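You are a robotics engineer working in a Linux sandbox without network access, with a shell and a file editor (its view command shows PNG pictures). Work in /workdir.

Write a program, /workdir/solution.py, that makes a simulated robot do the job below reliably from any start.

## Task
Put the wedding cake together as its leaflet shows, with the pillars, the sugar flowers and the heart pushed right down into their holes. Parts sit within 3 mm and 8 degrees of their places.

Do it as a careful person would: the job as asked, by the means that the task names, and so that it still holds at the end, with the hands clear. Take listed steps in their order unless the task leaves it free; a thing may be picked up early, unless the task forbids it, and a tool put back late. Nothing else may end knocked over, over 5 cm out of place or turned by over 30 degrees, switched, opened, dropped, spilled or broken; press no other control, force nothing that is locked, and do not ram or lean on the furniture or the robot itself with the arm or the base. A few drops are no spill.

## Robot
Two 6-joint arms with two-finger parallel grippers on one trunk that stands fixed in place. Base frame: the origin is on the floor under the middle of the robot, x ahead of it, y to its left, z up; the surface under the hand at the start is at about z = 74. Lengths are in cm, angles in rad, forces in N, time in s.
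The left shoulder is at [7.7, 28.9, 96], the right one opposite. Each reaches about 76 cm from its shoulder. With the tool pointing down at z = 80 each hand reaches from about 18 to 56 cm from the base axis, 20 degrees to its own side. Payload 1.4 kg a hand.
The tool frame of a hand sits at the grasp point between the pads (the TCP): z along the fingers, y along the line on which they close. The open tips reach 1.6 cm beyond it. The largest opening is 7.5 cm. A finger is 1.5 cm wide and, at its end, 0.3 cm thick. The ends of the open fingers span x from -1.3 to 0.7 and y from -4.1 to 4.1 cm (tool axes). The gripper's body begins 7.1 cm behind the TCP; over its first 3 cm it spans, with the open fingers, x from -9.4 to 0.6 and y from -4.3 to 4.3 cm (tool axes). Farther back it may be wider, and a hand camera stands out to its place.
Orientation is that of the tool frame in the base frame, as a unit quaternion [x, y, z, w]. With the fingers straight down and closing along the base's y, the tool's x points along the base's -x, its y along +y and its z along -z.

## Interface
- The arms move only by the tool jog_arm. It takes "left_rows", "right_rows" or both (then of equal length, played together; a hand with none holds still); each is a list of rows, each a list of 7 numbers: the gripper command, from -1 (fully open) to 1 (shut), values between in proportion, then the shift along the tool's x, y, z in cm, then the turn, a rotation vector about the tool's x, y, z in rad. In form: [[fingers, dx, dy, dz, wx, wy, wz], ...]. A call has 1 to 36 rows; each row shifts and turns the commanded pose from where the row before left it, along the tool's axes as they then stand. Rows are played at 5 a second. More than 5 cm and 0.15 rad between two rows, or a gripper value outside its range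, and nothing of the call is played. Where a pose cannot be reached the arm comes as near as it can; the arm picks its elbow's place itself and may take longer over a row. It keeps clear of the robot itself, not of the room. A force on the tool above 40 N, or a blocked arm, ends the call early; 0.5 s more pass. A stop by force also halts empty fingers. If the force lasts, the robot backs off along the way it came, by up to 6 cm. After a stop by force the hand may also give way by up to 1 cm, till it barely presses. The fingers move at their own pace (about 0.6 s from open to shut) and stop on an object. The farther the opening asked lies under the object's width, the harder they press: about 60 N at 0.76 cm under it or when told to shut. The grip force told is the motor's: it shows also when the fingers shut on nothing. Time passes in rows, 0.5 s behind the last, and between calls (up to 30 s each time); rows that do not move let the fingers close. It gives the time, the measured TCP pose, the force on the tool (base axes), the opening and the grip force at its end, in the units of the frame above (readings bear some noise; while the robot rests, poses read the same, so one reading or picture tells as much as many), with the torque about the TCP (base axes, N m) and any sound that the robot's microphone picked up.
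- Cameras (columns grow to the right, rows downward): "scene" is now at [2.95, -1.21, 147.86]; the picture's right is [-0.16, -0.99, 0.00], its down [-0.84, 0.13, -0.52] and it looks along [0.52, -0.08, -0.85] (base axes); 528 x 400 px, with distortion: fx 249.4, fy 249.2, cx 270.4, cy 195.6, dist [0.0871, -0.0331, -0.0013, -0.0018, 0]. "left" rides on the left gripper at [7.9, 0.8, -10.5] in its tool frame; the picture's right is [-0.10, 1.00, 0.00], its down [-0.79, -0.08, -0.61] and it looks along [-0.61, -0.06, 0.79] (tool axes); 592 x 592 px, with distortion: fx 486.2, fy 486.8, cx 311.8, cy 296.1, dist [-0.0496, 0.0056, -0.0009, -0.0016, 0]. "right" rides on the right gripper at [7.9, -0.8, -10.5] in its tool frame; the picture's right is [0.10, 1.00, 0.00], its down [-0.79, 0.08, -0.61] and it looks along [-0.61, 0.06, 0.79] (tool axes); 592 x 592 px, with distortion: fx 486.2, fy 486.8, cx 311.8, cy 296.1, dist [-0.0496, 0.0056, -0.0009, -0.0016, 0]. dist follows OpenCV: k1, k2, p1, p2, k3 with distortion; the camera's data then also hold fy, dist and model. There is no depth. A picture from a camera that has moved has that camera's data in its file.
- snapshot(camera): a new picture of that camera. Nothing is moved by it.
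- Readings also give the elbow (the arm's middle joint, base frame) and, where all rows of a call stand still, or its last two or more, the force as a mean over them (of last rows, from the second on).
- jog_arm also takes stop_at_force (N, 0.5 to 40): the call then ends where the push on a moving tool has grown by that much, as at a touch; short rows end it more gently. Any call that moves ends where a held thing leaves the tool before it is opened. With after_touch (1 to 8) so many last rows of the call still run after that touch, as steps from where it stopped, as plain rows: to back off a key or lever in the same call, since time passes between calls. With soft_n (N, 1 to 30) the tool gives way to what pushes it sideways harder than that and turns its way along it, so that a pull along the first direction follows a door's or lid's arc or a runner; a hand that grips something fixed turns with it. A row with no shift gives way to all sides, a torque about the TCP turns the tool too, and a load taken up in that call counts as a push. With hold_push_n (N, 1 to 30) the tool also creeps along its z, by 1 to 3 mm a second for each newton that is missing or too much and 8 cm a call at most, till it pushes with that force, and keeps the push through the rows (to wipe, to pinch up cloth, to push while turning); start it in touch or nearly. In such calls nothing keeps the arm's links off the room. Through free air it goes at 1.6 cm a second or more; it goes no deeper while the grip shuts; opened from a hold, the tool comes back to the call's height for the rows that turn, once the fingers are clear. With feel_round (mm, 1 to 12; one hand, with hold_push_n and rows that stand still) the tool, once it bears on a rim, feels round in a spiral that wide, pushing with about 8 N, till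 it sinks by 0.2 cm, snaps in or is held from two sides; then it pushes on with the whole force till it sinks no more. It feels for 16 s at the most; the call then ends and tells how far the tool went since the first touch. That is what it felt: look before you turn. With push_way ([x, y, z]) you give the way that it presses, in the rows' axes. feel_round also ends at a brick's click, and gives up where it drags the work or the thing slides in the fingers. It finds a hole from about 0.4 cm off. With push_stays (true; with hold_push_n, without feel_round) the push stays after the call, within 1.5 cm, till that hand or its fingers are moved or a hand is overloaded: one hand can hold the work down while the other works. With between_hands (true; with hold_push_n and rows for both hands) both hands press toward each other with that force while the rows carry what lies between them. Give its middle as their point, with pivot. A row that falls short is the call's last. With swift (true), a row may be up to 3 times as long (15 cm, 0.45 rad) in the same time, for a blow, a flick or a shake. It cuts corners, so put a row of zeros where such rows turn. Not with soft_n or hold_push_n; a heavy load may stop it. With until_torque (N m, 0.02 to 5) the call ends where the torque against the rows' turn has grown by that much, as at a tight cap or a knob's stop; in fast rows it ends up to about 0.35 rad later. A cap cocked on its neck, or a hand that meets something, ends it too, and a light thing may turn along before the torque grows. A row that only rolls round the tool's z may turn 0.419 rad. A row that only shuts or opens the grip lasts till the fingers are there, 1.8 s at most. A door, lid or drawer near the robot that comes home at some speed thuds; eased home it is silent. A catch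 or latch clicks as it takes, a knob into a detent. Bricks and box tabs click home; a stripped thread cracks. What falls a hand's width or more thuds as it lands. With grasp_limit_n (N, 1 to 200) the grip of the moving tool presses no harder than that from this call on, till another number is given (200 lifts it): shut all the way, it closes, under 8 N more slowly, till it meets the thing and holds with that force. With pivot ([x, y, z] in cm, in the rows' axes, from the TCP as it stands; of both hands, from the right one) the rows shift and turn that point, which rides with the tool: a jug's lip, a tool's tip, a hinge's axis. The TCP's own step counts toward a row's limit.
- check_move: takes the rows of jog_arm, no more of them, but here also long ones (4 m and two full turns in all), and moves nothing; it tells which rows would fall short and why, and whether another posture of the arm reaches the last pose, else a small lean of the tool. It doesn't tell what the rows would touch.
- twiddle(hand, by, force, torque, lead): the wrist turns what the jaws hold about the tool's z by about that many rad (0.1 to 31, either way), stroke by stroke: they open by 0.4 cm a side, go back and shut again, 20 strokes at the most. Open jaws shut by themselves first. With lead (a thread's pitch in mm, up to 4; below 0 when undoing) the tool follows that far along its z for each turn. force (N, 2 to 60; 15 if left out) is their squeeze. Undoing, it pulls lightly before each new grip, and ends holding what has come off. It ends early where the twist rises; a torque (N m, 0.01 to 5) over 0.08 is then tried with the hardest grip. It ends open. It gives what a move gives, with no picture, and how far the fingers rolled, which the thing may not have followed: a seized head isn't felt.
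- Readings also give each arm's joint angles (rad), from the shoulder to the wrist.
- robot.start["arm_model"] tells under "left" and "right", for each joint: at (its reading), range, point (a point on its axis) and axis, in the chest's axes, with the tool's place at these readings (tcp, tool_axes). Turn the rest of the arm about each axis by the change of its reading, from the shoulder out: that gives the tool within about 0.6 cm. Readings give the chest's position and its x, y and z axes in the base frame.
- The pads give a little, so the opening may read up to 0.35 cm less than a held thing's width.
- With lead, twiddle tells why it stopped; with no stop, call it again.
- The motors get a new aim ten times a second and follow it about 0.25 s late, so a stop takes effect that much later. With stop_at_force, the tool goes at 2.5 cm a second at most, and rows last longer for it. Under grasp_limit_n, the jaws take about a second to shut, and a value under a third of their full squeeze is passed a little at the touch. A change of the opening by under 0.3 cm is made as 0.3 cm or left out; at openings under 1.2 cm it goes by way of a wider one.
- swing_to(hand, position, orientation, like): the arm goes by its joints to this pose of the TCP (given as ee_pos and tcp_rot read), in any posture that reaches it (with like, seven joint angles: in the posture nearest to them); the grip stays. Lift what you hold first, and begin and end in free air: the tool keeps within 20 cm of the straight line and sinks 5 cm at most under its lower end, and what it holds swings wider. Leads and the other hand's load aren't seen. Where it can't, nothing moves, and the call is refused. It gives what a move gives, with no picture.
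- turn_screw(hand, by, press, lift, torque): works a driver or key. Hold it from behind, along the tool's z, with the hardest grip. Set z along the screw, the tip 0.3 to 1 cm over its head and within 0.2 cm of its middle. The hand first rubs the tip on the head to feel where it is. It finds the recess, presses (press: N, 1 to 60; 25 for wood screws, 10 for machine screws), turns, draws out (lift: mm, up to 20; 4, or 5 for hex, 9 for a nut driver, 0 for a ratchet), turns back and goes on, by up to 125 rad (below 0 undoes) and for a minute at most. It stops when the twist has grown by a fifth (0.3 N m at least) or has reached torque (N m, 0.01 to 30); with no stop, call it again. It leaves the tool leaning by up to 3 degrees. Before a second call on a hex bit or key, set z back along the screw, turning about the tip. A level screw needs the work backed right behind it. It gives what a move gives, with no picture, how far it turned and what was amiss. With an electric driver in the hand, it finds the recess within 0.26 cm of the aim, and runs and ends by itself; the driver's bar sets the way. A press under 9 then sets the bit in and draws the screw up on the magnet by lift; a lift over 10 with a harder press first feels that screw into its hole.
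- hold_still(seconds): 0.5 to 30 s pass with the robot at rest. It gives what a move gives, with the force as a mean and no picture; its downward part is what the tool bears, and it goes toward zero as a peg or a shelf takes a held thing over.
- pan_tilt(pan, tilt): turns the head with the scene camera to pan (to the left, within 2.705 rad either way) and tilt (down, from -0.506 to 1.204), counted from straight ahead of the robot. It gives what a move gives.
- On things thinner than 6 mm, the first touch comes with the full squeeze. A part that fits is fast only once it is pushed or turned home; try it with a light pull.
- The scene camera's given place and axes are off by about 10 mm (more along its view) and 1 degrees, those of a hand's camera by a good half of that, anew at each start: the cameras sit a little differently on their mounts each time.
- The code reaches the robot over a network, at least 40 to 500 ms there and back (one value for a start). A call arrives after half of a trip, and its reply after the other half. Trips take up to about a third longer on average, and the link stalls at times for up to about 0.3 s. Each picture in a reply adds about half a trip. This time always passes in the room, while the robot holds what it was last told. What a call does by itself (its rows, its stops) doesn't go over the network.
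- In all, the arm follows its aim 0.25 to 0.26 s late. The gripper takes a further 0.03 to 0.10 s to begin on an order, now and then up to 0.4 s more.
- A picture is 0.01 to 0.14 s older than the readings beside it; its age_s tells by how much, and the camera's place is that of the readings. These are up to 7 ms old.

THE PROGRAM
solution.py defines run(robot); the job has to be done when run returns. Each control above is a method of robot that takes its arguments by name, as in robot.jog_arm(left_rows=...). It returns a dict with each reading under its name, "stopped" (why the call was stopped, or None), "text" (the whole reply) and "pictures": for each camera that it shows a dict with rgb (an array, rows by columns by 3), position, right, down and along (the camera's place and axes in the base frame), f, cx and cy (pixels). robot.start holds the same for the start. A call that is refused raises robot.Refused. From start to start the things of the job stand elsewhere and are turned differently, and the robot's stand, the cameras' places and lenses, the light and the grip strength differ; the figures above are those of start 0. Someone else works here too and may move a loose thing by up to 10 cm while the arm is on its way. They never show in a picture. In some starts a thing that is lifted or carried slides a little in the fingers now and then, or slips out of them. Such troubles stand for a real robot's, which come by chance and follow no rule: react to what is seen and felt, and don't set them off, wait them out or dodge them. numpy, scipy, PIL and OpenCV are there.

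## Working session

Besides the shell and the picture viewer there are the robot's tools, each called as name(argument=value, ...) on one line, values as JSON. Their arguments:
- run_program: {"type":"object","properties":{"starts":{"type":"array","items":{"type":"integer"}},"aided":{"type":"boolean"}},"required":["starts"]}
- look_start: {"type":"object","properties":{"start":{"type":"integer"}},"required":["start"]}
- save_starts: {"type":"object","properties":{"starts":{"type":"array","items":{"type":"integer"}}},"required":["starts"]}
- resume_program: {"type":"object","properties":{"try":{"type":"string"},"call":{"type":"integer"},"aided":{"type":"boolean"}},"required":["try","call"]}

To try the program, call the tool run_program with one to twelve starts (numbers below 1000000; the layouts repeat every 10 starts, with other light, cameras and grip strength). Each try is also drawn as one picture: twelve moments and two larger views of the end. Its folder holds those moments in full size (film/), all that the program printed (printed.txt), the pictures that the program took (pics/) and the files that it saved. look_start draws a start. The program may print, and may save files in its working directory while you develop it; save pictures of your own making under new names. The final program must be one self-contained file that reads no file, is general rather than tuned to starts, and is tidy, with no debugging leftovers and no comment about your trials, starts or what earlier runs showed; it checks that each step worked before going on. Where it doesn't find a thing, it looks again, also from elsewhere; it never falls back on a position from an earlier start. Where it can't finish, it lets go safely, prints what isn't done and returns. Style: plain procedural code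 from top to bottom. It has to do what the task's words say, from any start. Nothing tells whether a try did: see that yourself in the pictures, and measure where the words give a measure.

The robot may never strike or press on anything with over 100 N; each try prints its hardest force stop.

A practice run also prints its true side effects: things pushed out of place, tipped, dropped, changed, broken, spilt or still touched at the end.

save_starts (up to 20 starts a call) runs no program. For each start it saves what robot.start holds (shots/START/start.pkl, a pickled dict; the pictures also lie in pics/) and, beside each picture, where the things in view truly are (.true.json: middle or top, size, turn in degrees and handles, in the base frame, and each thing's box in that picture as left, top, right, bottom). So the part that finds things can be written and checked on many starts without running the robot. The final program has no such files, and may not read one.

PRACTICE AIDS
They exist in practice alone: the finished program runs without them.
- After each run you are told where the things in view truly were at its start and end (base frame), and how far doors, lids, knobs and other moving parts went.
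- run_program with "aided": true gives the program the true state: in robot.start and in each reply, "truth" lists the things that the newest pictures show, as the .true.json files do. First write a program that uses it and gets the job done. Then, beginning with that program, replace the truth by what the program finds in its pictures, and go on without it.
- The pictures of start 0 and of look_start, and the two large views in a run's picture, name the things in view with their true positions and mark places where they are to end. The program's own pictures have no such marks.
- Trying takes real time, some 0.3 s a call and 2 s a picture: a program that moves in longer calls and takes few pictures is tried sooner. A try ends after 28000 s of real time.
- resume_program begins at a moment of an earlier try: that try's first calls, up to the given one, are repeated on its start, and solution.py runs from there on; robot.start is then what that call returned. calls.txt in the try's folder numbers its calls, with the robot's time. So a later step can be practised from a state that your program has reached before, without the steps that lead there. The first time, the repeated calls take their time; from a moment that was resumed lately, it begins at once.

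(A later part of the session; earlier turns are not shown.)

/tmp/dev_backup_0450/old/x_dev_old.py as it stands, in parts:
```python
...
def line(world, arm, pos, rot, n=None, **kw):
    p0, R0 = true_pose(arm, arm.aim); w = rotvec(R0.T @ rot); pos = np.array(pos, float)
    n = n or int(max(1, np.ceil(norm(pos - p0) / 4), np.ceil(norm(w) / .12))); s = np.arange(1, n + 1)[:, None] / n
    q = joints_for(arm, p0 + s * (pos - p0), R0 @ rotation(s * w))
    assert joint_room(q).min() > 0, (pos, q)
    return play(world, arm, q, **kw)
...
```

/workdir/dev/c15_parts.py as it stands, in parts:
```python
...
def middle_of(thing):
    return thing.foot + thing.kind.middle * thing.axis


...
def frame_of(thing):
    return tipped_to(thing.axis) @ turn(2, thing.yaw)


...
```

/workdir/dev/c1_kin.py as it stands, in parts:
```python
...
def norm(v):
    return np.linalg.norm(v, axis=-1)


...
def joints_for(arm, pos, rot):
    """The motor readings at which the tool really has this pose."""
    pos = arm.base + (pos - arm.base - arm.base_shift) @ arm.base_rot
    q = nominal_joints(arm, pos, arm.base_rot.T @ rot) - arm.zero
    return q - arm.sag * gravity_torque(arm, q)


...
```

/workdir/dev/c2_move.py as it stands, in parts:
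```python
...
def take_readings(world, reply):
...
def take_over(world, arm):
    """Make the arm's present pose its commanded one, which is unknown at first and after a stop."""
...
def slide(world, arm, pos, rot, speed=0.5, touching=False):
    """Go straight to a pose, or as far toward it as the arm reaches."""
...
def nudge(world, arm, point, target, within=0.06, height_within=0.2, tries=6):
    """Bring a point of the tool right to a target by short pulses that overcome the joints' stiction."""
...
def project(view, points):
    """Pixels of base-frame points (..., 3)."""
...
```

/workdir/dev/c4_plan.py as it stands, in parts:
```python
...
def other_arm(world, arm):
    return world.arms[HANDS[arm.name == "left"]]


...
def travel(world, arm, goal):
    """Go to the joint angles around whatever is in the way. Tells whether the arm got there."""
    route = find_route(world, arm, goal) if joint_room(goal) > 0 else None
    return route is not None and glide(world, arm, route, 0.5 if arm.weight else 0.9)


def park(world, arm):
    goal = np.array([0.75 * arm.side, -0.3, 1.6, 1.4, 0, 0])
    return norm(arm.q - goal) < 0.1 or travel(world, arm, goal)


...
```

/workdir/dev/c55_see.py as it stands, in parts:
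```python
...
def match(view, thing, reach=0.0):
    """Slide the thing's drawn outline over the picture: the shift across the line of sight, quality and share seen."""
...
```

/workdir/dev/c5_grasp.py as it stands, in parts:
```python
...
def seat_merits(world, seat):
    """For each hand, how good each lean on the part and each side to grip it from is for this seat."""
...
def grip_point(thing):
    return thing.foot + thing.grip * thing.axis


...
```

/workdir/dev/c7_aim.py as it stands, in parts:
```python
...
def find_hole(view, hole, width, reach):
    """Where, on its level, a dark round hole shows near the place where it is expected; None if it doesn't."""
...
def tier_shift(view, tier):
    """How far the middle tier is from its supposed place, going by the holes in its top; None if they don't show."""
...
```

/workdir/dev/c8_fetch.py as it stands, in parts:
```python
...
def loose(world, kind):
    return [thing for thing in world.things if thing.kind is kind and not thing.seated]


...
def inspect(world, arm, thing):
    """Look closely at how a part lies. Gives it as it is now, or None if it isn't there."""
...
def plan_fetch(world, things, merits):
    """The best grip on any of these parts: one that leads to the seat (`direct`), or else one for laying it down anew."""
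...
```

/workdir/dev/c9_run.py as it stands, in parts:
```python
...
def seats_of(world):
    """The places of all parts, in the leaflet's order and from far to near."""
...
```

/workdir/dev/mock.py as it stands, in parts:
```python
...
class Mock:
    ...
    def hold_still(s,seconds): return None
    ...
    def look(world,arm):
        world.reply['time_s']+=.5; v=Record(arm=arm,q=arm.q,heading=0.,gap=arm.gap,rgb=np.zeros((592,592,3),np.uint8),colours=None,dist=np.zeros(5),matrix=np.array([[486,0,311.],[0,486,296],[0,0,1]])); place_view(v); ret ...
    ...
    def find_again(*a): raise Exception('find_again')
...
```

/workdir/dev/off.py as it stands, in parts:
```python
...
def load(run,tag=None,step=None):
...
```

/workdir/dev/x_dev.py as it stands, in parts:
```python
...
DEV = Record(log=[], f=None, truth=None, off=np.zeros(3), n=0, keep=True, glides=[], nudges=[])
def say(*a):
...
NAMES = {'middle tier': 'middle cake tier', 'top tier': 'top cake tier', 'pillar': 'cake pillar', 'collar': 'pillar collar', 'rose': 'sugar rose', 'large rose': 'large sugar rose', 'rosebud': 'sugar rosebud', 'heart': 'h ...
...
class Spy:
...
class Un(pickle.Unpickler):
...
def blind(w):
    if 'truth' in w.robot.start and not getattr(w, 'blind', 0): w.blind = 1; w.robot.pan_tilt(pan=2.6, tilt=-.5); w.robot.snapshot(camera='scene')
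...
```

```bash
cd /workdir; cat >> dev/x_dev.py <<'E'
def restart(robot, prefix, n):
    """the checkpoint of the run with this prefix on the same layout, for a fresh start"""
    import glob
    T = {t['name']: t['centre'] for t in robot.start['truth']}; best = None
    for d in glob.glob('/workdir/runs/%s*/w%s.pkl' % (prefix, n)):
        w = Un(open(d, 'rb')).load()[0]
        m = norm(w['cake'][:2] - T['bottom cake tier'][:2]) + sum(min(norm(t.foot[:2] - T[NAMES[k.name]][:2]) for t in w['things'] if t.kind is k) for k in TIERS if NAMES[k.name] in T and any(t.kind is k for t in w['things']))
        if best is None or m < best[0]: best = m, d
    d, DEV.off = Un(open(best[1], 'rb')).load(); w = Record(robot=Spy(robot), **d); say('restart', best)
    for a in w.arms.values(): a.load, a.weight, a.grip = None, 0., -1.
    take_readings(w, robot.start); blind(w)
    for a in w.arms.values(): take_over(w, a)
    for a in w.arms.values(): park(w, a)
    w.seats = seats_of(w); return w
E
cat > dev/e38.py <<'E'
def to_dowel(w):
    thing = loose(w, MIDDLE_TIER)[0]; merits = seat_merits(w, w.seats[13])
    for _ in range(4):
        arm = plan_fetch(w, [thing], merits).arm; seen = inspect(w, arm, thing)
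        if not seen: find_again(w, MIDDLE_TIER, middle_of(thing)); thing = loose(w, MIDDLE_TIER)[0]; continue
        thing = seen; plan = plan_fetch(w, [thing], merits); rot = plan.rot; arm = plan.arm; park(w, other_arm(w, arm))
        arm.grip = 1 - 2.6 / 3.75; travel(w, arm, joints_for(arm, grip_point(thing) - rot @ PINCH - 4.5 * rot[:, 2], rot))
        if match(look(w, arm), thing, 1.0)[1] > .25: break
    for back in (2., 0.):
        s = tier_shift(look(w, arm), thing)
        if s is not None: thing.foot = thing.foot + s
        slide(w, arm, grip_point(thing) - rot @ PINCH - back * rot[:, 2], rot, .25)
    nudge(w, arm, PINCH, grip_point(thing), .1, .15, 3)
    return arm, thing, rot
def spacing(w, arm, t):
    v = look(w, arm); H = t.foot + BUD_HOLES @ frame_of(t).T; H = H[np.argsort(norm(H - v.pos))[:2]]
    got = [find_hole(v, h, .6, 1.2) for h in H]
    return np.nan if any(g is None for g in got) else float(norm(got[0] - got[1]) / 7.794)
def run(robot):
    w = restart(robot, '047', 13); arm, thing, rot = to_dowel(w)
    gf = lambda: '%.2f/%.1f' % (arm.gap, w.reply[arm.name + '_grip_force'])
    def wait(t): take_readings(w, w.robot.hold_still(seconds=t)); return gf()
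    def order(c, limit=200): take_readings(w, w.robot.jog_arm(**{arm.name + '_rows': [[1 - c / 3.75, 0, 0, 0, 0, 0, 0]]}, grasp_limit_n=limit)); return gf()
    s0 = spacing(w, arm, thing); dent = 0
    for c in (.97, .95, .93, .91, .89, .89, .87, .87, .85, .85, .82, .79, .76):
        r = [order(c + .34), wait(1), '|', order(c), wait(.5), wait(.5), wait(2)]; s1 = spacing(w, arm, thing)
        order(2.4); wait(2); dent = 1 - spacing(w, arm, thing) / s0
        say('C', c, *r, 's', 100 * (1 - s1 / s0), 'dent', 100 * dent)
        if dent > .2: break
    arm.grip = 1 - 2.8 / 3.75; slide(w, arm, arm.pos - 5 * rot[:, 2], rot, .3)
E
./mk dev/e38.py
```

```text
(no output)
```

run_program(starts=[51,54,55,59], aided=true)

```text
start 51: the program ran to its end; ended at 202 s after 148 calls; force stops 0; side effects: cake mid broken; picture: runs/049_start51/film.png
truly, at the start (base frame, cm): bottom cake tier middle [45.5, 5.0, 78.1], turned -90.0 degrees; middle cake tier middle [47.9, 28.4, 78.7], turned -82.0 degrees; top cake tier middle [41.3, 53.0, 76.6], turned 126.0 degrees; cake pillar middle [39.5, 41.5, 80.7], turned -90.0 degrees; pillar collar middle [26.9, 19.5, 74.8], turned -71.0 degrees; cake pillar middle [45.5, 41.5, 80.7], turned -90.0 degrees; pillar collar middle [28.1, 29.5, 74.8], turned -43.0 degrees; cake pillar middle [51.5, 41.5, 80.7], turned -90.0 degrees; pillar collar middle [50.3, 52.8, 74.8], turned 134.0 degrees; sugar rose middle [28.6, 6.7, 76.2], turned -82.0 degrees; sugar rose middle [32.1, -9.5, 75.0], turned 161.0 degrees; sugar rose middle [31.2, -41.6, 76.2], turned 49.0 degrees; sugar rose middle [51.6, -28.2, 76.0], turned -44.0 degrees; sugar rose middle [34.6, -37.6, 76.2], turned 50.0 degrees; sugar rose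 middle [49.6, -25.5, 76.1], turned 111.0 degrees; sugar rosebud middle [27.8, -14.9, 76.1], turned 177.0 degrees
truly, at the end (base frame, cm): bottom cake tier middle [45.5, 5.0, 78.1], turned -90.0 degrees; middle cake tier middle [47.7, 28.3, 78.7], turned -83.0 degrees; top cake tier middle [41.3, 53.0, 76.6], turned 126.0 degrees; cake pillar middle [39.5, 41.5, 80.7], turned -90.0 degrees; pillar collar middle [26.9, 19.5, 74.8], turned -71.0 degrees; cake pillar middle [45.5, 41.5, 80.7], turned -90.0 degrees; pillar collar middle [28.1, 29.5, 74.8], turned -43.0 degrees; cake pillar middle [51.5, 41.5, 80.7], turned -90.0 degrees; pillar collar middle [50.3, 52.8, 74.8], turned 134.0 degrees; sugar rose middle [28.6, 6.7, 76.2], turned -82.0 degrees; sugar rose middle [32.1, -9.5, 75.0], turned 161.0 degrees; sugar rose middle [31.2, -41.6, 76.2], turned 49.0 degrees; sugar rose middle [51.6, -28.2, 76.0], turned -44.0 degrees; sugar rose middle [34.6, -37.6, 76.2], turned 50.0 degrees; sugar rose middle [49.6, -25.5, 76.1], turned 111.0 degrees; sugar rosebud middle [27.8, -14.9, 76.1], turned 177.0 degrees

start 54: the program ran to its end; ended at 218 s after 148 calls; force stops 0; side effects: cake mid broken; picture: runs/049_start54/film.png
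truly, at the start (base frame, cm): bottom cake tier middle [57.5, 0.8, 78.1], turned -92.0 degrees; middle cake tier middle [58.5, 23.3, 78.7], turned 86.0 degrees; top cake tier middle [39.7, 8.3, 76.6], turned 87.0 degrees; cake pillar middle [53.8, 39.8, 80.7], turned -81.0 degrees; pillar collar middle [43.5, 27.7, 74.8], turned 80.0 degrees; cake pillar middle [59.7, 40.8, 80.7], turned -81.0 degrees; pillar collar middle [43.4, 17.0, 74.8], turned -31.0 degrees; pillar collar middle [40.6, 46.2, 74.8], turned -97.0 degrees; sugar rose middle [38.5, -9.4, 76.2], turned -4.0 degrees; sugar rose middle [41.3, -44.7, 76.1], turned 131.0 degrees; sugar rose middle [59.5, -37.9, 76.2], turned 172.0 degrees; sugar rose middle [61.9, -32.2, 76.3], turned 133.0 degrees; sugar rose middle [49.7, -47.4, 76.2], turned 116.0 degrees; sugar rose middle [36.4, -24.4, 75.3], turned 99.0 degrees; sugar rosebud middle [37.7, -30.8, 76.0], turned 24.0 degrees; sugar rosebud middle [37.0, -15.1, 76.0], turned 82.0 degrees
truly, at the end (base frame, cm): bottom cake tier middle [57.5, 0.8, 78.1], turned -92.0 degrees; middle cake tier middle [58.6, 22.7, 78.7], turned 89.0 degrees; top cake tier middle [39.7, 8.3, 76.6], turned 87.0 degrees; cake pillar middle [53.8, 39.8, 80.7], turned -81.0 degrees; pillar collar middle [43.5, 27.7, 74.8], turned 80.0 degrees; cake pillar middle [59.7, 40.8, 80.7], turned -81.0 degrees; pillar collar middle [43.4, 17.0, 74.8], turned -31.0 degrees; cake pillar middle [65.6, 41.7, 80.7], turned -81.0 degrees; pillar collar middle [40.6, 46.2, 74.8], turned -97.0 degrees; sugar rose middle [38.5, -9.4, 76.2], turned -4.0 degrees; sugar rose middle [41.3, -44.7, 76.1], turned 131.0 degrees; sugar rose middle [59.5, -37.9, 76.2], turned 172.0 degrees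; sugar rose middle [61.9, -32.2, 76.3], turned 133.0 degrees; sugar rose middle [49.7, -47.4, 76.2], turned 116.0 degrees; sugar rose middle [36.4, -24.4, 75.3], turned 99.0 degrees; sugar rosebud middle [37.7, -30.8, 76.0], turned 24.0 degrees

start 55: the program ran to its end; ended at 215 s after 149 calls; force stops 0; side effects: cake mid broken; picture: runs/049_start55/film.png
truly, at the start (base frame, cm): bottom cake tier middle [40.5, -5.0, 78.1], turned -90.0 degrees; middle cake tier middle [58.8, 17.4, 78.7], turned -6.0 degrees; top cake tier middle [30.5, 12.9, 76.6], turned 71.0 degrees; cake pillar middle [27.2, 23.9, 80.7], turned -90.0 degrees; pillar collar middle [22.7, 8.2, 74.8], turned -106.0 degrees; cake pillar middle [33.2, 23.9, 80.7], turned -90.0 degrees; pillar collar middle [30.2, 44.8, 74.8], turned 12.0 degrees; cake pillar middle [39.2, 23.8, 80.7], turned -90.0 degrees; pillar collar middle [46.1, 39.4, 74.8], turned -31.0 degrees; sugar rose middle [23.5, -22.2, 76.2], turned 71.0 degrees; sugar rose middle [21.0, -45.2, 76.2], turned 115.0 degrees; sugar rose middle [25.1, -36.7, 77.0], turned 132.0 degrees; sugar rose middle [39.1, -57.3, 75.3], turned 33.0 degrees; sugar rose middle [34.0, -35.1, 77.0], turned 150.0 degrees; sugar rose middle [44.7, -37.7, 76.2], turned -124.0 degrees; sugar rosebud middle [31.9, -13.7, 75.4], turned 132.0 degrees
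truly, at the end (base frame, cm): bottom cake tier middle [40.5, -5.0, 78.1], turned -90.0 degrees; middle cake tier middle [58.7, 17.5, 78.7], turned -6.0 degrees; top cake tier middle [30.5, 12.9, 76.6], turned 71.0 degrees; cake pillar middle [27.2, 23.9, 80.7], turned -90.0 degrees; pillar collar middle [22.7, 8.2, 74.8], turned -106.0 degrees; cake pillar middle [33.2, 23.9, 80.7], turned -90.0 degrees; pillar collar middle [30.2, 44.8, 74.8], turned 12.0 degrees; cake pillar middle [39.2, 23.8, 80.7], turned -90.0 degrees; pillar collar middle [46.1, 39.4, 74.8], turned -31.0 degrees; sugar rose middle [23.5, -22.2, 76.2], turned 71.0 degrees; sugar rose middle [21.0, -45.2, 76.2], turned 115.0 degrees; sugar rose middle [25.1, -36.7, 77.0], turned 132.0 degrees; sugar rose middle [39.1, -57.3, 75.3], turned 33.0 degrees; sugar rose middle [34.0, -35.1, 77.0], turned 150.0 degrees; sugar rose middle [44.7, -37.7, 76.2], turned -124.0 degrees; sugar rosebud middle [31.9, -13.7, 75.4], turned 132.0 degrees

start 59: the program ran to its end; ended at 65 s after 38 calls; force stops 0; side effects: cake mid broken; picture: runs/049_start59/film.png
truly, at the start (base frame, cm): bottom cake tier middle [45.5, 0.0, 78.1], turned -90.0 degrees; middle cake tier middle [48.5, 21.1, 78.7], turned 86.0 degrees; top cake tier middle [46.5, 46.3, 76.6], turned -103.0 degrees; cake pillar middle [40.9, 37.2, 80.7], turned -96.0 degrees; pillar collar middle [28.3, 43.3, 74.8], turned 23.0 degrees; cake pillar middle [46.8, 36.6, 80.7], turned -96.0 degrees; pillar collar middle [29.3, 17.8, 74.8], turned -54.0 degrees; cake pillar middle [52.8, 36.0, 80.7], turned -96.0 degrees; pillar collar middle [35.6, 16.6, 74.8], turned -68.0 degrees; sugar rose middle [27.6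, -10.5, 76.2], turned -29.0 degrees; sugar rose middle [25.3, -28.1, 76.2], turned -44.0 degrees; sugar rose middle [50.9, -31.7, 75.3], turned 120.0 degrees; sugar rose middle [43.0, -15.3, 76.2], turned -2.0 degrees; sugar rose middle [32.1, -44.8, 76.2], turned 162.0 degrees; sugar rosebud middle [27.7, -1.8, 76.1], turned 39.0 degrees; sugar rosebud middle [31.8, -41.6, 76.0], turned 177.0 degrees
truly, at the end (base frame, cm): bottom cake tier middle [45.5, 0.0, 78.1], turned -90.0 degrees; middle cake tier middle [48.5, 20.9, 78.7], turned 87.0 degrees; top cake tier middle [46.5, 46.3, 76.6], turned -103.0 degrees; cake pillar middle [40.9, 37.2, 80.7], turned -96.0 degrees; pillar collar middle [28.3, 43.3, 74.8], turned 23.0 degrees; cake pillar middle [46.8, 36.6, 80.7], turned -96.0 degrees; pillar collar middle [29.3, 17.8, 74.8], turned -54.0 degrees; cake pillar middle [52.8, 36.0, 80.7], turned -96.0 degrees; pillar collar middle [35.6, 16.6, 74.8], turned -68.0 degrees; sugar rose middle [27.6, -10.5, 76.2], turned -29.0 degrees; sugar rose middle [25.3, -28.1, 76.2], turned -44.0 degrees; sugar rose middle [50.9, -31.7, 75.3], turned 120.0 degrees; sugar rose middle [43.0, -15.3, 76.2], turned -2.0 degrees; sugar rose middle [32.1, -44.8, 76.2], turned 162.0 degrees; sugar rose middle [50.2, -23.6, 76.2], turned 1.0 degrees; sugar rosebud middle [27.7, -1.8, 76.1], turned 39.0 degrees
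```

```bash
cd /workdir; for d in runs/049*; do echo $d; grep -E "^C |CRASH|Error|!!|restart" $d/log.txt | cut -c1-120; done
```

```text
runs/049_start51
restart (3.31 /workdir/runs/047_start51/w13.pkl)
C 0.97 1.33/0.2 1.33/0.0 | 1.01/15.1 0.97/49.6 0.98/0.6 1.00/1.1 s 11.25 dent 8.51
!! jog_arm 49.80 stopped in row 1 (left hand): the held thing left the tool; the commanded pose is now the  ['stopped in
C 0.95 1.30/0.0 1.30/0.2 | 1.18/4.6 0.94/1.3 0.94/1.7 0.94/0.9 s 14.69 dent 10.53
C 0.93 1.24/0.1 1.24/0.0 | 0.98/5.6 0.95/4.1 0.94/2.8 0.92/2.0 s 15.75 dent 10.54
C 0.91 1.22/0.1 1.22/0.1 | 0.95/6.0 0.91/4.0 0.89/3.6 0.89/2.6 s 17.06 dent 10.53
C 0.89 1.19/0.2 1.19/0.1 | 0.86/52.7 0.90/0.6 0.91/1.6 0.91/1.7 s 16.37 dent 12.02
C 0.89 1.21/0.0 1.21/0.0 | 0.94/6.8 0.90/4.0 0.88/3.5 0.86/3.0 s 18.14 dent 12.01
!! jog_arm 113.90 stopped in row 1 (left hand): the held thing left the tool; the commanded pose is now the  ['stopped i
C 0.87 1.18/0.0 1.18/0.0 | 0.70/45.4 0.86/1.8 0.86/2.3 0.86/1.9 s 18.35 dent 13.70
C 0.87 1.18/0.0 1.18/0.1 | 0.94/3.7 0.90/2.0 0.89/1.8 0.88/1.7 s 17.68 dent 13.59
C 0.85 1.18/0.1 1.18/0.0 | 0.90/7.5 0.85/5.2 0.83/3.8 0.82/3.5 s 19.83 dent 13.60
C 0.85 1.22/0.1 1.22/0.2 | 0.92/4.6 0.90/3.0 0.89/1.9 0.88/1.6 s 17.75 dent 13.73
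C 0.82 1.18/0.0 1.18/0.0 | 0.88/7.1 0.84/4.8 0.82/4.3 0.82/3.2 s 20.06 dent 13.59
C 0.79 1.12/0.0 1.12/0.0 | 0.82/31.4 0.85/4.2 0.83/3.8 0.82/3.0 s 19.92 dent 13.66
C 0.76 1.12/0.0 1.12/0.0 | 0.78/27.4 0.85/5.9 0.82/4.3 0.80/4.3 s nan dent 13.61
runs/049_start54
restart (1.69 /workdir/runs/047_start54/w13.pkl)
C 0.97 1.37/0.0 1.37/0.1 | 1.12/10.8 1.04/5.7 1.01/4.7 1.01/4.5 s 13.26 dent -0.04
C 0.95 1.30/0.6 1.30/0.0 | 1.01/36.3 1.01/3.7 1.01/3.2 1.01/3.5 s 12.70 dent 0.46
C 0.93 1.22/0.0 1.22/0.0 | 1.04/17.4 1.04/2.7 1.26/0.1 0.97/1.0 s 17.26 dent 13.25
C 0.91 1.26/0.1 1.26/0.1 | 0.97/4.1 0.97/2.2 0.94/1.7 0.94/1.4 s 17.82 dent 12.76
C 0.89 1.22/0.1 1.22/0.1 | 1.01/5.5 0.94/3.1 0.94/2.0 0.94/1.8 s 19.03 dent 12.75
C 0.89 1.22/0.1 1.22/0.0 | 0.97/6.4 0.94/4.0 0.90/3.1 0.90/2.7 s 20.68 dent 12.94
C 0.87 1.19/0.0 1.19/0.0 | 0.94/7.0 0.90/3.8 0.86/4.0 0.86/3.6 s 23.14 dent 13.17
C 0.87 1.15/0.4 1.15/0.3 | 0.97/5.2 0.94/3.5 0.68/45.5 0.83/1.7 s 24.89 dent 18.34
!! jog_arm 149.00 stopped in row 1 (left hand): the held thing left the tool; the commanded pose is now the  ['stopped i
C 0.85 1.22/0.1 1.22/0.1 | 0.90/0.5 0.86/2.1 0.86/2.3 0.86/2.1 s nan dent 18.16
!! jog_arm 163.10 stopped in row 1 (left hand): the held thing left the tool; the commanded pose is now the  ['stopped i
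C 0.85 1.15/0.1 1.15/0.1 | 0.86/0.5 0.90/1.2 0.90/1.6 0.90/1.2 s nan dent 18.21
C 0.82 1.19/0.1 1.19/0.0 | 0.90/5.2 0.86/3.4 0.83/2.8 0.83/2.7 s nan dent 18.28
C 0.79 1.15/0.4 1.15/0.5 | 0.86/31.7 0.86/3.3 0.83/2.8 0.83/2.0 s nan dent 17.86
C 0.76 1.15/0.7 1.15/0.6 | 0.86/8.5 0.79/6.0 0.79/4.8 0.79/4.5 s nan dent nan
runs/049_start55
restart (1.21 /workdir/runs/047_start55/w13.pkl)
!! jog_arm 42.40 stopped in row 1 (left hand): the held thing left the tool; the commanded pose is now the  ['stopped in
C 0.97 1.32/0.0 1.32/0.1 | 1.29/0.1 1.01/3.1 1.01/3.1 1.01/2.2 s 10.95 dent 3.64
C 0.95 1.31/0.0 1.31/0.1 | 0.98/21.5 0.97/0.1 0.97/0.6 0.97/0.1 s 16.25 dent 16.38
C 0.93 1.27/0.1 1.27/0.0 | 0.93/0.0 0.93/0.0 0.93/0.1 0.93/0.0 s 16.22 dent 16.31
C 0.91 1.23/0.1 1.23/0.0 | 0.90/1.9 0.89/1.3 0.89/1.1 0.89/1.4 s 18.96 dent 16.25
C 0.89 1.19/0.0 1.19/0.0 | 0.93/0.1 0.93/0.1 0.93/0.1 0.93/0.1 s 16.27 dent 16.26
C 0.89 1.24/0.1 1.24/0.0 | 0.92/1.8 0.90/1.4 0.90/0.8 0.89/1.1 s 18.54 dent 16.23
C 0.87 1.19/0.1 1.19/0.1 | 0.89/6.1 0.84/3.4 0.82/2.8 0.82/2.3 s 10.22 dent 16.23
C 0.87 1.23/0.1 1.23/0.1 | 0.91/3.1 0.89/1.8 0.88/1.5 0.88/1.1 s 19.20 dent 16.30
C 0.85 1.18/0.0 1.18/0.1 | 0.87/6.6 0.82/4.0 0.82/3.4 0.82/3.3 s 11.19 dent 16.30
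C 0.85 1.22/0.0 1.22/0.0 | 0.91/3.8 0.87/2.3 0.87/1.9 0.86/1.6 s 20.13 dent 16.15
C 0.82 1.16/0.1 1.16/0.1 | 0.86/7.4 0.81/5.0 0.80/3.9 0.80/4.7 s 12.38 dent 16.17
C 0.79 1.10/0.1 1.10/0.0 | 0.85/8.2 0.80/5.3 0.79/5.5 0.79/5.0 s 13.03 dent 16.14
C 0.76 1.09/0.0 1.09/0.0 | 0.88/8.1 0.82/4.2 0.81/4.0 0.81/3.8 s 11.70 dent 16.10
runs/049_start59
restart (4.65 /workdir/runs/047_start59/w13.pkl)
C 0.97 1.36/0.0 1.36/0.0 | 1.07/8.9 1.01/4.9 0.99/4.8 0.99/3.9 s 12.62 dent 0.17
C 0.95 1.30/0.0 1.30/0.0 | 1.04/19.7 1.30/0.0 0.83/57.3 1.02/0.0 s 22.78 dent 22.78
```

```bash
cd /workdir; python3 - <<'E'
s=open('/workdir/dev/e38.py').read()
s=s[:s.index('def run(')]
open('/workdir/dev/e_tier.py','w').write(s)
E
cat > dev/e39.py <<'E'
def outer(v):
    g = cv2.GaussianBlur(v.rgb.astype(np.float32).mean(2), (0, 0), .7)
    c = project(v, v.tool_pos + v.tool_rot @ [.5, 0, .9]); r, x = int(c[1]), int(c[0]); line = g[r - 1:r + 2, x - 90:x + 91].mean(0)
    lv = (np.percentile(line, 85) * .35 + line.min() * .65); d = np.flatnonzero(line < lv)
    a, b = d[0], d[-1]
    if a == 0 or b == 180: return np.nan
    return (b + (lv - line[b]) / (line[b + 1] - line[b]) - a + (lv - line[a]) / (line[a - 1] - line[a])) * norm(v.tool_pos + v.tool_rot @ [.5, 0, .9] - v.pos) / v.matrix[0, 0]
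def run(robot):
    w = restart(robot, '047', 13); arm, thing, rot = to_dowel(w); sg = [1]
    gf = lambda: '%.2f/%.1f' % (arm.gap, w.reply[arm.name + '_grip_force'])
    def wait(t): take_readings(w, w.robot.hold_still(seconds=t)); return gf()
    def order(c, limit=200):
        sg[0] *= -1; take_readings(w, w.robot.jog_arm(**{arm.name + '_rows': [[1 - c / 3.75, .06 * sg[0], 0, 0, 0, 0, 0]]}, grasp_limit_n=limit)); return gf()
    H = thing.foot + BUD_HOLES @ frame_of(thing).T; H = H[np.argsort(norm(H - arm.pos - arm.rot @ arm.cam_pos))[:2]]
    def sp(v):
        got = [find_hole(v, h, .6, 1.3) for h in H]
        return np.nan if any(g is None for g in got) else float(norm(got[0] - got[1]))
    order(1.5); wait(1); v = look(w, arm); off = outer(v) - arm.gap; s0 = sp(v); dent = 0
    for a, c, L in ((3.0, 0, 5), (2.9, 0, 5), (2.8, 0, 5), (1.6, .9, 200), (2.9, 0, 10), (1.6, .85, 200), (1.6, .7, 200)):
        order(a); wait(2); t0 = w.reply['time_s']; c = c and c - 1.2 * dent
        r = order(c, L); t1 = w.reply['time_s']; V = [look(w, arm) for _ in range(16)]; r2 = wait(.5); t2 = w.reply['time_s']
        say('T', a, c, L, 'first', t1 - t0, r, 'last', t2 - t0, r2, wait(2)); say('  gap', np.array([outer(v) - off for v in V])); say('  s  ', ' '.join('%3.0f' % (100 - 100 * sp(v) / s0) for v in V))
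        order(2.4); wait(2); d = 1 - sp(look(w, arm)) / s0; say('  dent', 100 * d); dent = d if d == d else dent
    arm.grip = 1 - 2.8 / 3.75; slide(w, arm, arm.pos - 5 * rot[:, 2], rot, .3)
E
./mk dev/e_tier.py dev/e39.py
```

```text
(no output)
```

run_program(starts=[52,54,59], aided=true)

```text
start 52: the program ran to its end; ended at 154 s after 190 calls; force stops 0; side effects: cake mid broken; picture: runs/050_start52/film.png
truly, at the start (base frame, cm): bottom cake tier middle [45.5, -5.0, 78.1], turned -90.0 degrees; middle cake tier middle [54.3, 17.5, 78.7], turned -75.0 degrees; top cake tier middle [39.0, 44.4, 76.6], turned -39.0 degrees; cake pillar middle [44.7, 33.6, 80.7], turned -94.0 degrees; pillar collar middle [28.5, 3.5, 74.8], turned -63.0 degrees; cake pillar middle [50.7, 33.1, 80.7], turned -94.0 degrees; pillar collar middle [27.7, -13.3, 74.8], turned -153.0 degrees; cake pillar middle [56.7, 32.7, 80.7], turned -94.0 degrees; pillar collar middle [37.6, 23.7, 74.8], turned -106.0 degrees; sugar rose middle [28.5, -42.4, 76.2], turned -42.0 degrees; sugar rose middle [51.3, -49.3, 76.2], turned 26.0 degrees; sugar rose middle [29.4, -50.6, 76.1], turned -25.0 degrees; sugar rose middle [26.7, -19.2, 76.2], turned -113.0 degrees; sugar rose middle [43.6, -55.1, 75.3], turned -152.0 degrees; sugar rose middle [43.8, -49.7, 76.2], turned 21.0 degrees; sugar rosebud middle [27.0, -37.7, 76.0], turned 91.0 degrees
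truly, at the end (base frame, cm): bottom cake tier middle [45.5, -5.0, 78.1], turned -90.0 degrees; middle cake tier middle [54.2, 17.0, 78.7], turned -78.0 degrees; top cake tier middle [39.0, 44.4, 76.6], turned -39.0 degrees; cake pillar middle [44.7, 33.6, 80.7], turned -94.0 degrees; pillar collar middle [28.5, 3.5, 74.8], turned -63.0 degrees; cake pillar middle [50.7, 33.1, 80.7], turned -94.0 degrees; pillar collar middle [27.7, -13.3, 74.8], turned -153.0 degrees; cake pillar middle [56.7, 32.7, 80.7], turned -94.0 degrees; pillar collar middle [37.6, 23.7, 74.8], turned -106.0 degrees; sugar rose middle [28.5, -42.4, 76.2], turned -42.0 degrees; sugar rose middle [51.3, -49.3, 76.2], turned 26.0 degrees; sugar rose middle [29.4, -50.6, 76.1], turned -25.0 degrees; sugar rose middle [26.7, -19.2, 76.2], turned -113.0 degrees; sugar rose middle [43.6, -55.1, 75.3], turned -152.0 degrees; sugar rose middle [43.8, -49.7, 76.2], turned 21.0 degrees; sugar rosebud middle [27.0, -37.7, 76.0], turned 91.0 degrees

start 54: the program ran to its end; ended at 182 s after 188 calls; force stops 0; side effects: cake mid broken; picture: runs/050_start54/film.png
truly, at the start (base frame, cm): bottom cake tier middle [57.5, 0.8, 78.1], turned -92.0 degrees; middle cake tier middle [58.5, 23.3, 78.7], turned 86.0 degrees; top cake tier middle [39.7, 8.3, 76.6], turned 87.0 degrees; cake pillar middle [53.8, 39.8, 80.7], turned -81.0 degrees; pillar collar middle [43.5, 27.7, 74.8], turned 80.0 degrees; cake pillar middle [59.7, 40.8, 80.7], turned -81.0 degrees; pillar collar middle [43.4, 17.0, 74.8], turned -31.0 degrees; pillar collar middle [40.6, 46.2, 74.8], turned -97.0 degrees; sugar rose middle [38.5, -9.4, 76.2], turned -4.0 degrees; sugar rose middle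 [41.3, -44.7, 76.1], turned 131.0 degrees; sugar rose middle [59.5, -37.9, 76.2], turned 172.0 degrees; sugar rose middle [61.9, -32.2, 76.3], turned 133.0 degrees; sugar rose middle [49.7, -47.4, 76.2], turned 116.0 degrees; sugar rose middle [36.4, -24.4, 75.3], turned 99.0 degrees; sugar rosebud middle [37.7, -30.8, 76.0], turned 24.0 degrees; sugar rosebud middle [37.0, -15.1, 76.0], turned 82.0 degrees
truly, at the end (base frame, cm): bottom cake tier middle [57.5, 0.8, 78.1], turned -92.0 degrees; middle cake tier middle [58.4, 22.9, 78.7], turned 88.0 degrees; top cake tier middle [39.7, 8.3, 76.6], turned 87.0 degrees; cake pillar middle [53.8, 39.8, 80.7], turned -81.0 degrees; pillar collar middle [43.5, 27.7, 74.8], turned 80.0 degrees; cake pillar middle [59.7, 40.8, 80.7], turned -81.0 degrees; pillar collar middle [43.4, 17.0, 74.8], turned -31.0 degrees; cake pillar middle [65.6, 41.7, 80.7], turned -81.0 degrees; pillar collar middle [40.6, 46.2, 74.8], turned -97.0 degrees; sugar rose middle [38.5, -9.4, 76.2], turned -4.0 degrees; sugar rose middle [41.3, -44.7, 76.1], turned 131.0 degrees; sugar rose middle [59.5, -37.9, 76.2], turned 172.0 degrees; sugar rose middle [61.9, -32.2, 76.3], turned 133.0 degrees; sugar rose middle [49.7, -47.4, 76.2], turned 116.0 degrees; sugar rose middle [36.4, -24.4, 75.3], turned 99.0 degrees; sugar rosebud middle [37.7, -30.8, 76.0], turned 24.0 degrees

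start 59: the program ran to its end; ended at 167 s after 190 calls; force stops 0; side effects: cake mid broken; picture: runs/050_start59/film.png
truly, at the start (base frame, cm): bottom cake tier middle [45.5, 0.0, 78.1], turned -90.0 degrees; middle cake tier middle [48.5, 21.1, 78.7], turned 86.0 degrees; top cake tier middle [46.5, 46.3, 76.6], turned -103.0 degrees; cake pillar middle [40.9, 37.2, 80.7], turned -96.0 degrees; pillar collar middle [28.3, 43.3, 74.8], turned 23.0 degrees; cake pillar middle [46.8, 36.6, 80.7], turned -96.0 degrees; pillar collar middle [29.3, 17.8, 74.8], turned -54.0 degrees; cake pillar middle [52.8, 36.0, 80.7], turned -96.0 degrees; pillar collar middle [35.6, 16.6, 74.8], turned -68.0 degrees; sugar rose middle [27.6, -10.5, 76.2], turned -29.0 degrees; sugar rose middle [25.3, -28.1, 76.2], turned -44.0 degrees; sugar rose middle [50.9, -31.7, 75.3], turned 120.0 degrees; sugar rose middle [43.0, -15.3, 76.2], turned -2.0 degrees; sugar rose middle [32.1, -44.8, 76.2], turned 162.0 degrees; sugar rosebud middle [27.7, -1.8, 76.1], turned 39.0 degrees; sugar rosebud middle [31.8, -41.6, 76.0], turned 177.0 degrees
truly, at the end (base frame, cm): bottom cake tier middle [45.5, 0.0, 78.1], turned -90.0 degrees; middle cake tier middle [48.4, 21.0, 78.7], turned 88.0 degrees; top cake tier middle [46.5, 46.3, 76.6], turned -103.0 degrees; cake pillar middle [40.9, 37.2, 80.7], turned -96.0 degrees; pillar collar middle [28.3, 43.3, 74.8], turned 23.0 degrees; cake pillar middle [46.8, 36.6, 80.7], turned -96.0 degrees; pillar collar middle [29.3, 17.8, 74.8], turned -54.0 degrees; cake pillar middle [52.8, 36.0, 80.7], turned -96.0 degrees; pillar collar middle [35.6, 16.6, 74.8], turned -68.0 degrees; sugar rose middle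 [27.6, -10.5, 76.2], turned -29.0 degrees; sugar rose middle [25.3, -28.1, 76.2], turned -44.0 degrees; sugar rose middle [50.9, -31.7, 75.3], turned 120.0 degrees; sugar rose middle [43.0, -15.3, 76.2], turned -2.0 degrees; sugar rose middle [32.1, -44.8, 76.2], turned 162.0 degrees; sugar rose middle [50.2, -23.6, 76.2], turned 1.0 degrees; sugar rosebud middle [27.7, -1.8, 76.1], turned 39.0 degrees
```

```bash
cd /workdir; for d in runs/050*; do echo $d; grep -E "^T |^  gap|^  s |dent|CRASH|Error|!!" $d/log.txt | cut -c1-130; done
```

```text
runs/050_start52
T 3.00 0 5 first 2.00 1.17/5.7 last 5.70 0.94/5.7 0.94/6.6
  gap [1.16 1.15 1.14 1.14 1.13 1.12 1.12 1.11 1.11 1.11 1.11 1.11 1.09 1.03 .99 .96]
  s     4   5   5   6   6   7   7   7   8   8   8   8   9  13  14  16
  dent 0.81
T 2.90 0 5 first 2.00 1.17/6.1 last 5.70 0.92/6.4 0.94/6.5
  gap [1.15 1.14 1.13 1.12 1.11 1.11 1.11 1.10 1.10 1.09 1.09 1.09 1.09 1.04 1.00 .96]
  s     4   4   5   5   6   6   6   6   7   7   7   7   7  11  14  16
  dent 1.20
T 2.80 0 5 first 2.60 1.03/3.7 last 6.30 1.02/2.6 1.02/2.7
  gap [1.02 1.02 1.02 1.02 1.02 1.01 1.02 1.01 1.01 1.01 1.01 1.01 1.01 1.01 1.01 1.02]
  s    12  12  12  12  12  12  12  12  12  12  12  12  12  12  12  12
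  dent 1.01
T 1.60 0.89 200 first 1.00 1.06/12.1 last 4.70 0.94/6.2 0.94/6.4
  gap [1.04 1.04 1.02 1.00 .99 .98 .97 .97 .96 .96 .95 .95 .95 .95 .95 .95]
  s    10  11  12  13  14  14  14  15  15  15  15  15  16  16  16  16
  dent 0.91
T 2.90 0 10 first 2.60 1.00/6.0 last 6.20 0.93/7.6 0.93/8.1
  gap [.98 .98 .98 .98 .97 .96 .95 .94 .94 .93 .93 .93 .92 .92 .92 .92]
  s    13  13  14  14  14  15  15  15  16  16  16  16  16  16  17  17
  dent 0.90
T 1.60 0.84 200 first 0.80 1.06/20.9 last 4.40 0.85/0.1 0.85/0.1
  gap [1.04 1.01 .98 .96 .90 .88 .86 .86 .84 .78 .74 .69 .66 .62 .60 .57]
  s    11  13  14  16  18  18  19  19  21 nan nan nan nan nan nan nan
  dent nan
T 1.60 0.69 200 first 1.70 0.69/2.3 last 5.40 0.68/2.0 0.68/1.5
  gap [.67 .67 .67 .67 .67 .67 .67 .67 .67 .67 .67 .67 .67 .67 .67 .67]
  s   nan nan nan nan nan nan nan nan nan nan nan nan nan nan nan nan
  dent nan
runs/050_start54
T 3.00 0 5 first 2.20 1.15/4.8 last 8.80 0.97/6.1 0.97/5.3
  gap [1.13 1.12 1.11 1.10 1.04 .96 .92 .92 .93 .94 .95 .94 .95 .95 .95 .95]
  s     4   5   5   6  12  16  19  17  17  16  16  16  16  16  16  16
  dent 0.20
T 2.90 0 5 first 2.70 1.04/4.4 last 9.20 1.04/3.6 1.04/3.6
  gap [1.03 1.03 1.03 1.02 1.02 1.01 1.02 1.02 1.02 1.02 1.02 1.02 1.01 1.02 1.01 1.02]
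  s    11  11  11  11  11  11  12  12  12  12  12  12  12  12  12  12
  dent 0.16
T 2.80 0 5 first 2.70 1.04/4.3 last 9.00 1.04/2.7 1.04/3.1
  gap [1.03 1.03 1.02 1.02 1.02 1.02 1.02 1.02 1.02 1.02 1.02 1.02 1.02 1.02 1.02 1.02]
  s    11  11  11  11  11  11  11  11  11  11  11  11  11  11  11  11
  dent 0.50
T 1.60 0.89 200 first 0.90 1.08/18.8 last 7.30 0.94/7.9 0.94/7.0
  gap [1.03 .99 .93 .94 .93 .94 .93 .93 .93 .93 .93 .93 .93 .93 .93 .93]
  s    11  15  17  17  17  17  17  17  17  17  17  17  17  17  17  17
  dent 0.34
T 2.90 0 10 first 2.10 1.12/18.5 last 8.40 0.97/6.7 0.97/7.2
  gap [1.06 1.01 .95 .95 .94 .95 .94 .94 .94 .94 .94 .95 .94 .94 .95 .94]
  s    10  15  16  16  16  16  16  16  16  16  16  16  16  16  16  16
  dent 0.49
T 1.60 0.84 200 first 1.30 1.01/15.4 last 7.90 0.86/28.1 0.97/3.8
  gap [.98 .94 .91 .81 1.24 .97 .87 .82 1.24 .95 .85 .79 1.23 .90 .80 .93]
  s    15  17  21  26  14  17  23  24  14  19  24  26  16  21  25  17
  dent 6.95
T 1.60 0.62 200 first 1.10 0.94/24.8 last 7.60 0.79/19.3 0.79/18.3
  gap [.88 .82 .79 .79 .78 .78 .78 .78 .78 .78 .78 .78 .79 .78 .78 .78]
  s    22  25  26  26  26  27  27  27  27  27  27  27  27  27  27  27
  dent 7.39
runs/050_start59
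T 3.00 0 5 first 2.00 1.15/5.8 last 6.90 0.94/6.9 0.94/6.9
  gap [1.15 1.14 1.13 1.13 1.12 1.11 1.11 1.07 1.01 .96 .92 .89 .91 .92 .93 .93]
  s     3   4   5   5   6   6   6   8  12  14  16  18  16  16  15  15
  dent 0.92
T 2.90 0 5 first 2.10 1.14/5.4 last 7.00 0.91/6.4 0.91/7.1
  gap [1.13 1.13 1.12 1.11 1.10 1.10 1.06 1.01 .94 .91 .89 .87 .89 .90 .91 .91]
  s     5   5   6   6   7   7   8  12  15  16  17  19  18  17  17  16
  dent 2.37
T 2.80 0 5 first 2.60 1.06/2.3 last 7.40 1.06/1.6 1.06/2.5
  gap [1.05 1.05 1.05 1.05 1.05 1.05 1.05 1.05 1.05 1.05 1.05 1.05 1.05 1.05 1.05 1.05]
  s    10  10  10  10  10  10  10  10  10  10  10  10  10  10  10  10
  dent 2.38
T 1.60 0.87 200 first 0.90 1.06/23.5 last 5.90 0.90/0.0 0.90/0.1
  gap [1.02 .97 .93 .90 .88 .77 .71 .64 .60 .55 1.56 .89 .88 .88 .89 .88]
  s    11  13  16  19  21 nan nan nan nan nan nan nan nan nan nan nan
  dent nan
T 2.90 0 10 first 2.20 0.72/8.0 last 7.20 0.58/12.0 0.58/12.1
  gap [.71 .69 .69 .68 .67 .62 .55 .55 .56 .57 .57 .57 .57 .57 .57 .57]
  s   nan nan nan nan nan nan nan nan nan nan nan nan nan nan nan nan
  dent nan
T 1.60 0.82 200 first 0.90 0.77/1.3 last 5.80 0.77/0.3 0.77/0.2
  gap [.76 .76 .76 .76 .76 .76 .76 .76 .76 .76 .76 .76 .76 .76 .76 .76]
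  s   nan nan nan nan nan nan nan nan nan nan nan nan nan nan nan nan
  dent nan
!! jog_arm 152.30 stopped in row 1 (left hand): the held thing left the tool; the commanded pose is now the  ['stopped in row 1 (l
T 1.60 0.67 200 first 1.20 1.14/0.0 last 6.10 0.70/1.2 0.70/1.4
  gap [.69 .70 .70 .70 .70 .70 .70 .70 .70 .70 .70 .70 .70 .70 .70 .70]
  s   nan nan nan nan nan nan nan nan nan nan nan nan nan nan nan nan
  dent nan
```

```bash
cd /workdir; cat > dev/e40.py <<'E'
def run(robot):
    w = restart(robot, '047', 13); arm, thing, rot = to_dowel(w)
    gf = lambda: '%.2f/%.1f' % (arm.gap, w.reply[arm.name + '_grip_force'])
    def wait(t): take_readings(w, w.robot.hold_still(seconds=t)); return gf()
    def order(c, limit=200): take_readings(w, w.robot.jog_arm(**{arm.name + '_rows': [[1 - c / 3.75, 0, 0, 0, 0, 0, 0]]}, grasp_limit_n=limit)); return gf()
    s0 = spacing(w, arm, thing); rnd = np.random.default_rng(int(abs(w.cake[1]) * 1000))
    for i in range(21):
        a, L = 1.5 + .05 * (i * 8 % 21), (1, 2, 3)[i % 3] if i < 18 else 4
        order(a); wait(1.); g = arm.gap; t0 = w.reply['time_s']
        r = [order(0, L), '%.1f' % (w.reply['time_s'] - t0), wait(.5), wait(.5), wait(.5), wait(3)]
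        order(2.6); wait(2); dent = 1 - spacing(w, arm, thing) / s0
        say('L', L, g, *r, 'dent %.0f' % (100 * dent))
        if not dent < .08: break
    arm.grip = 1 - 2.8 / 3.75; slide(w, arm, arm.pos - 5 * rot[:, 2], rot, .3)
E
./mk dev/e_tier.py dev/e40.py
```

```text
(no output)
```

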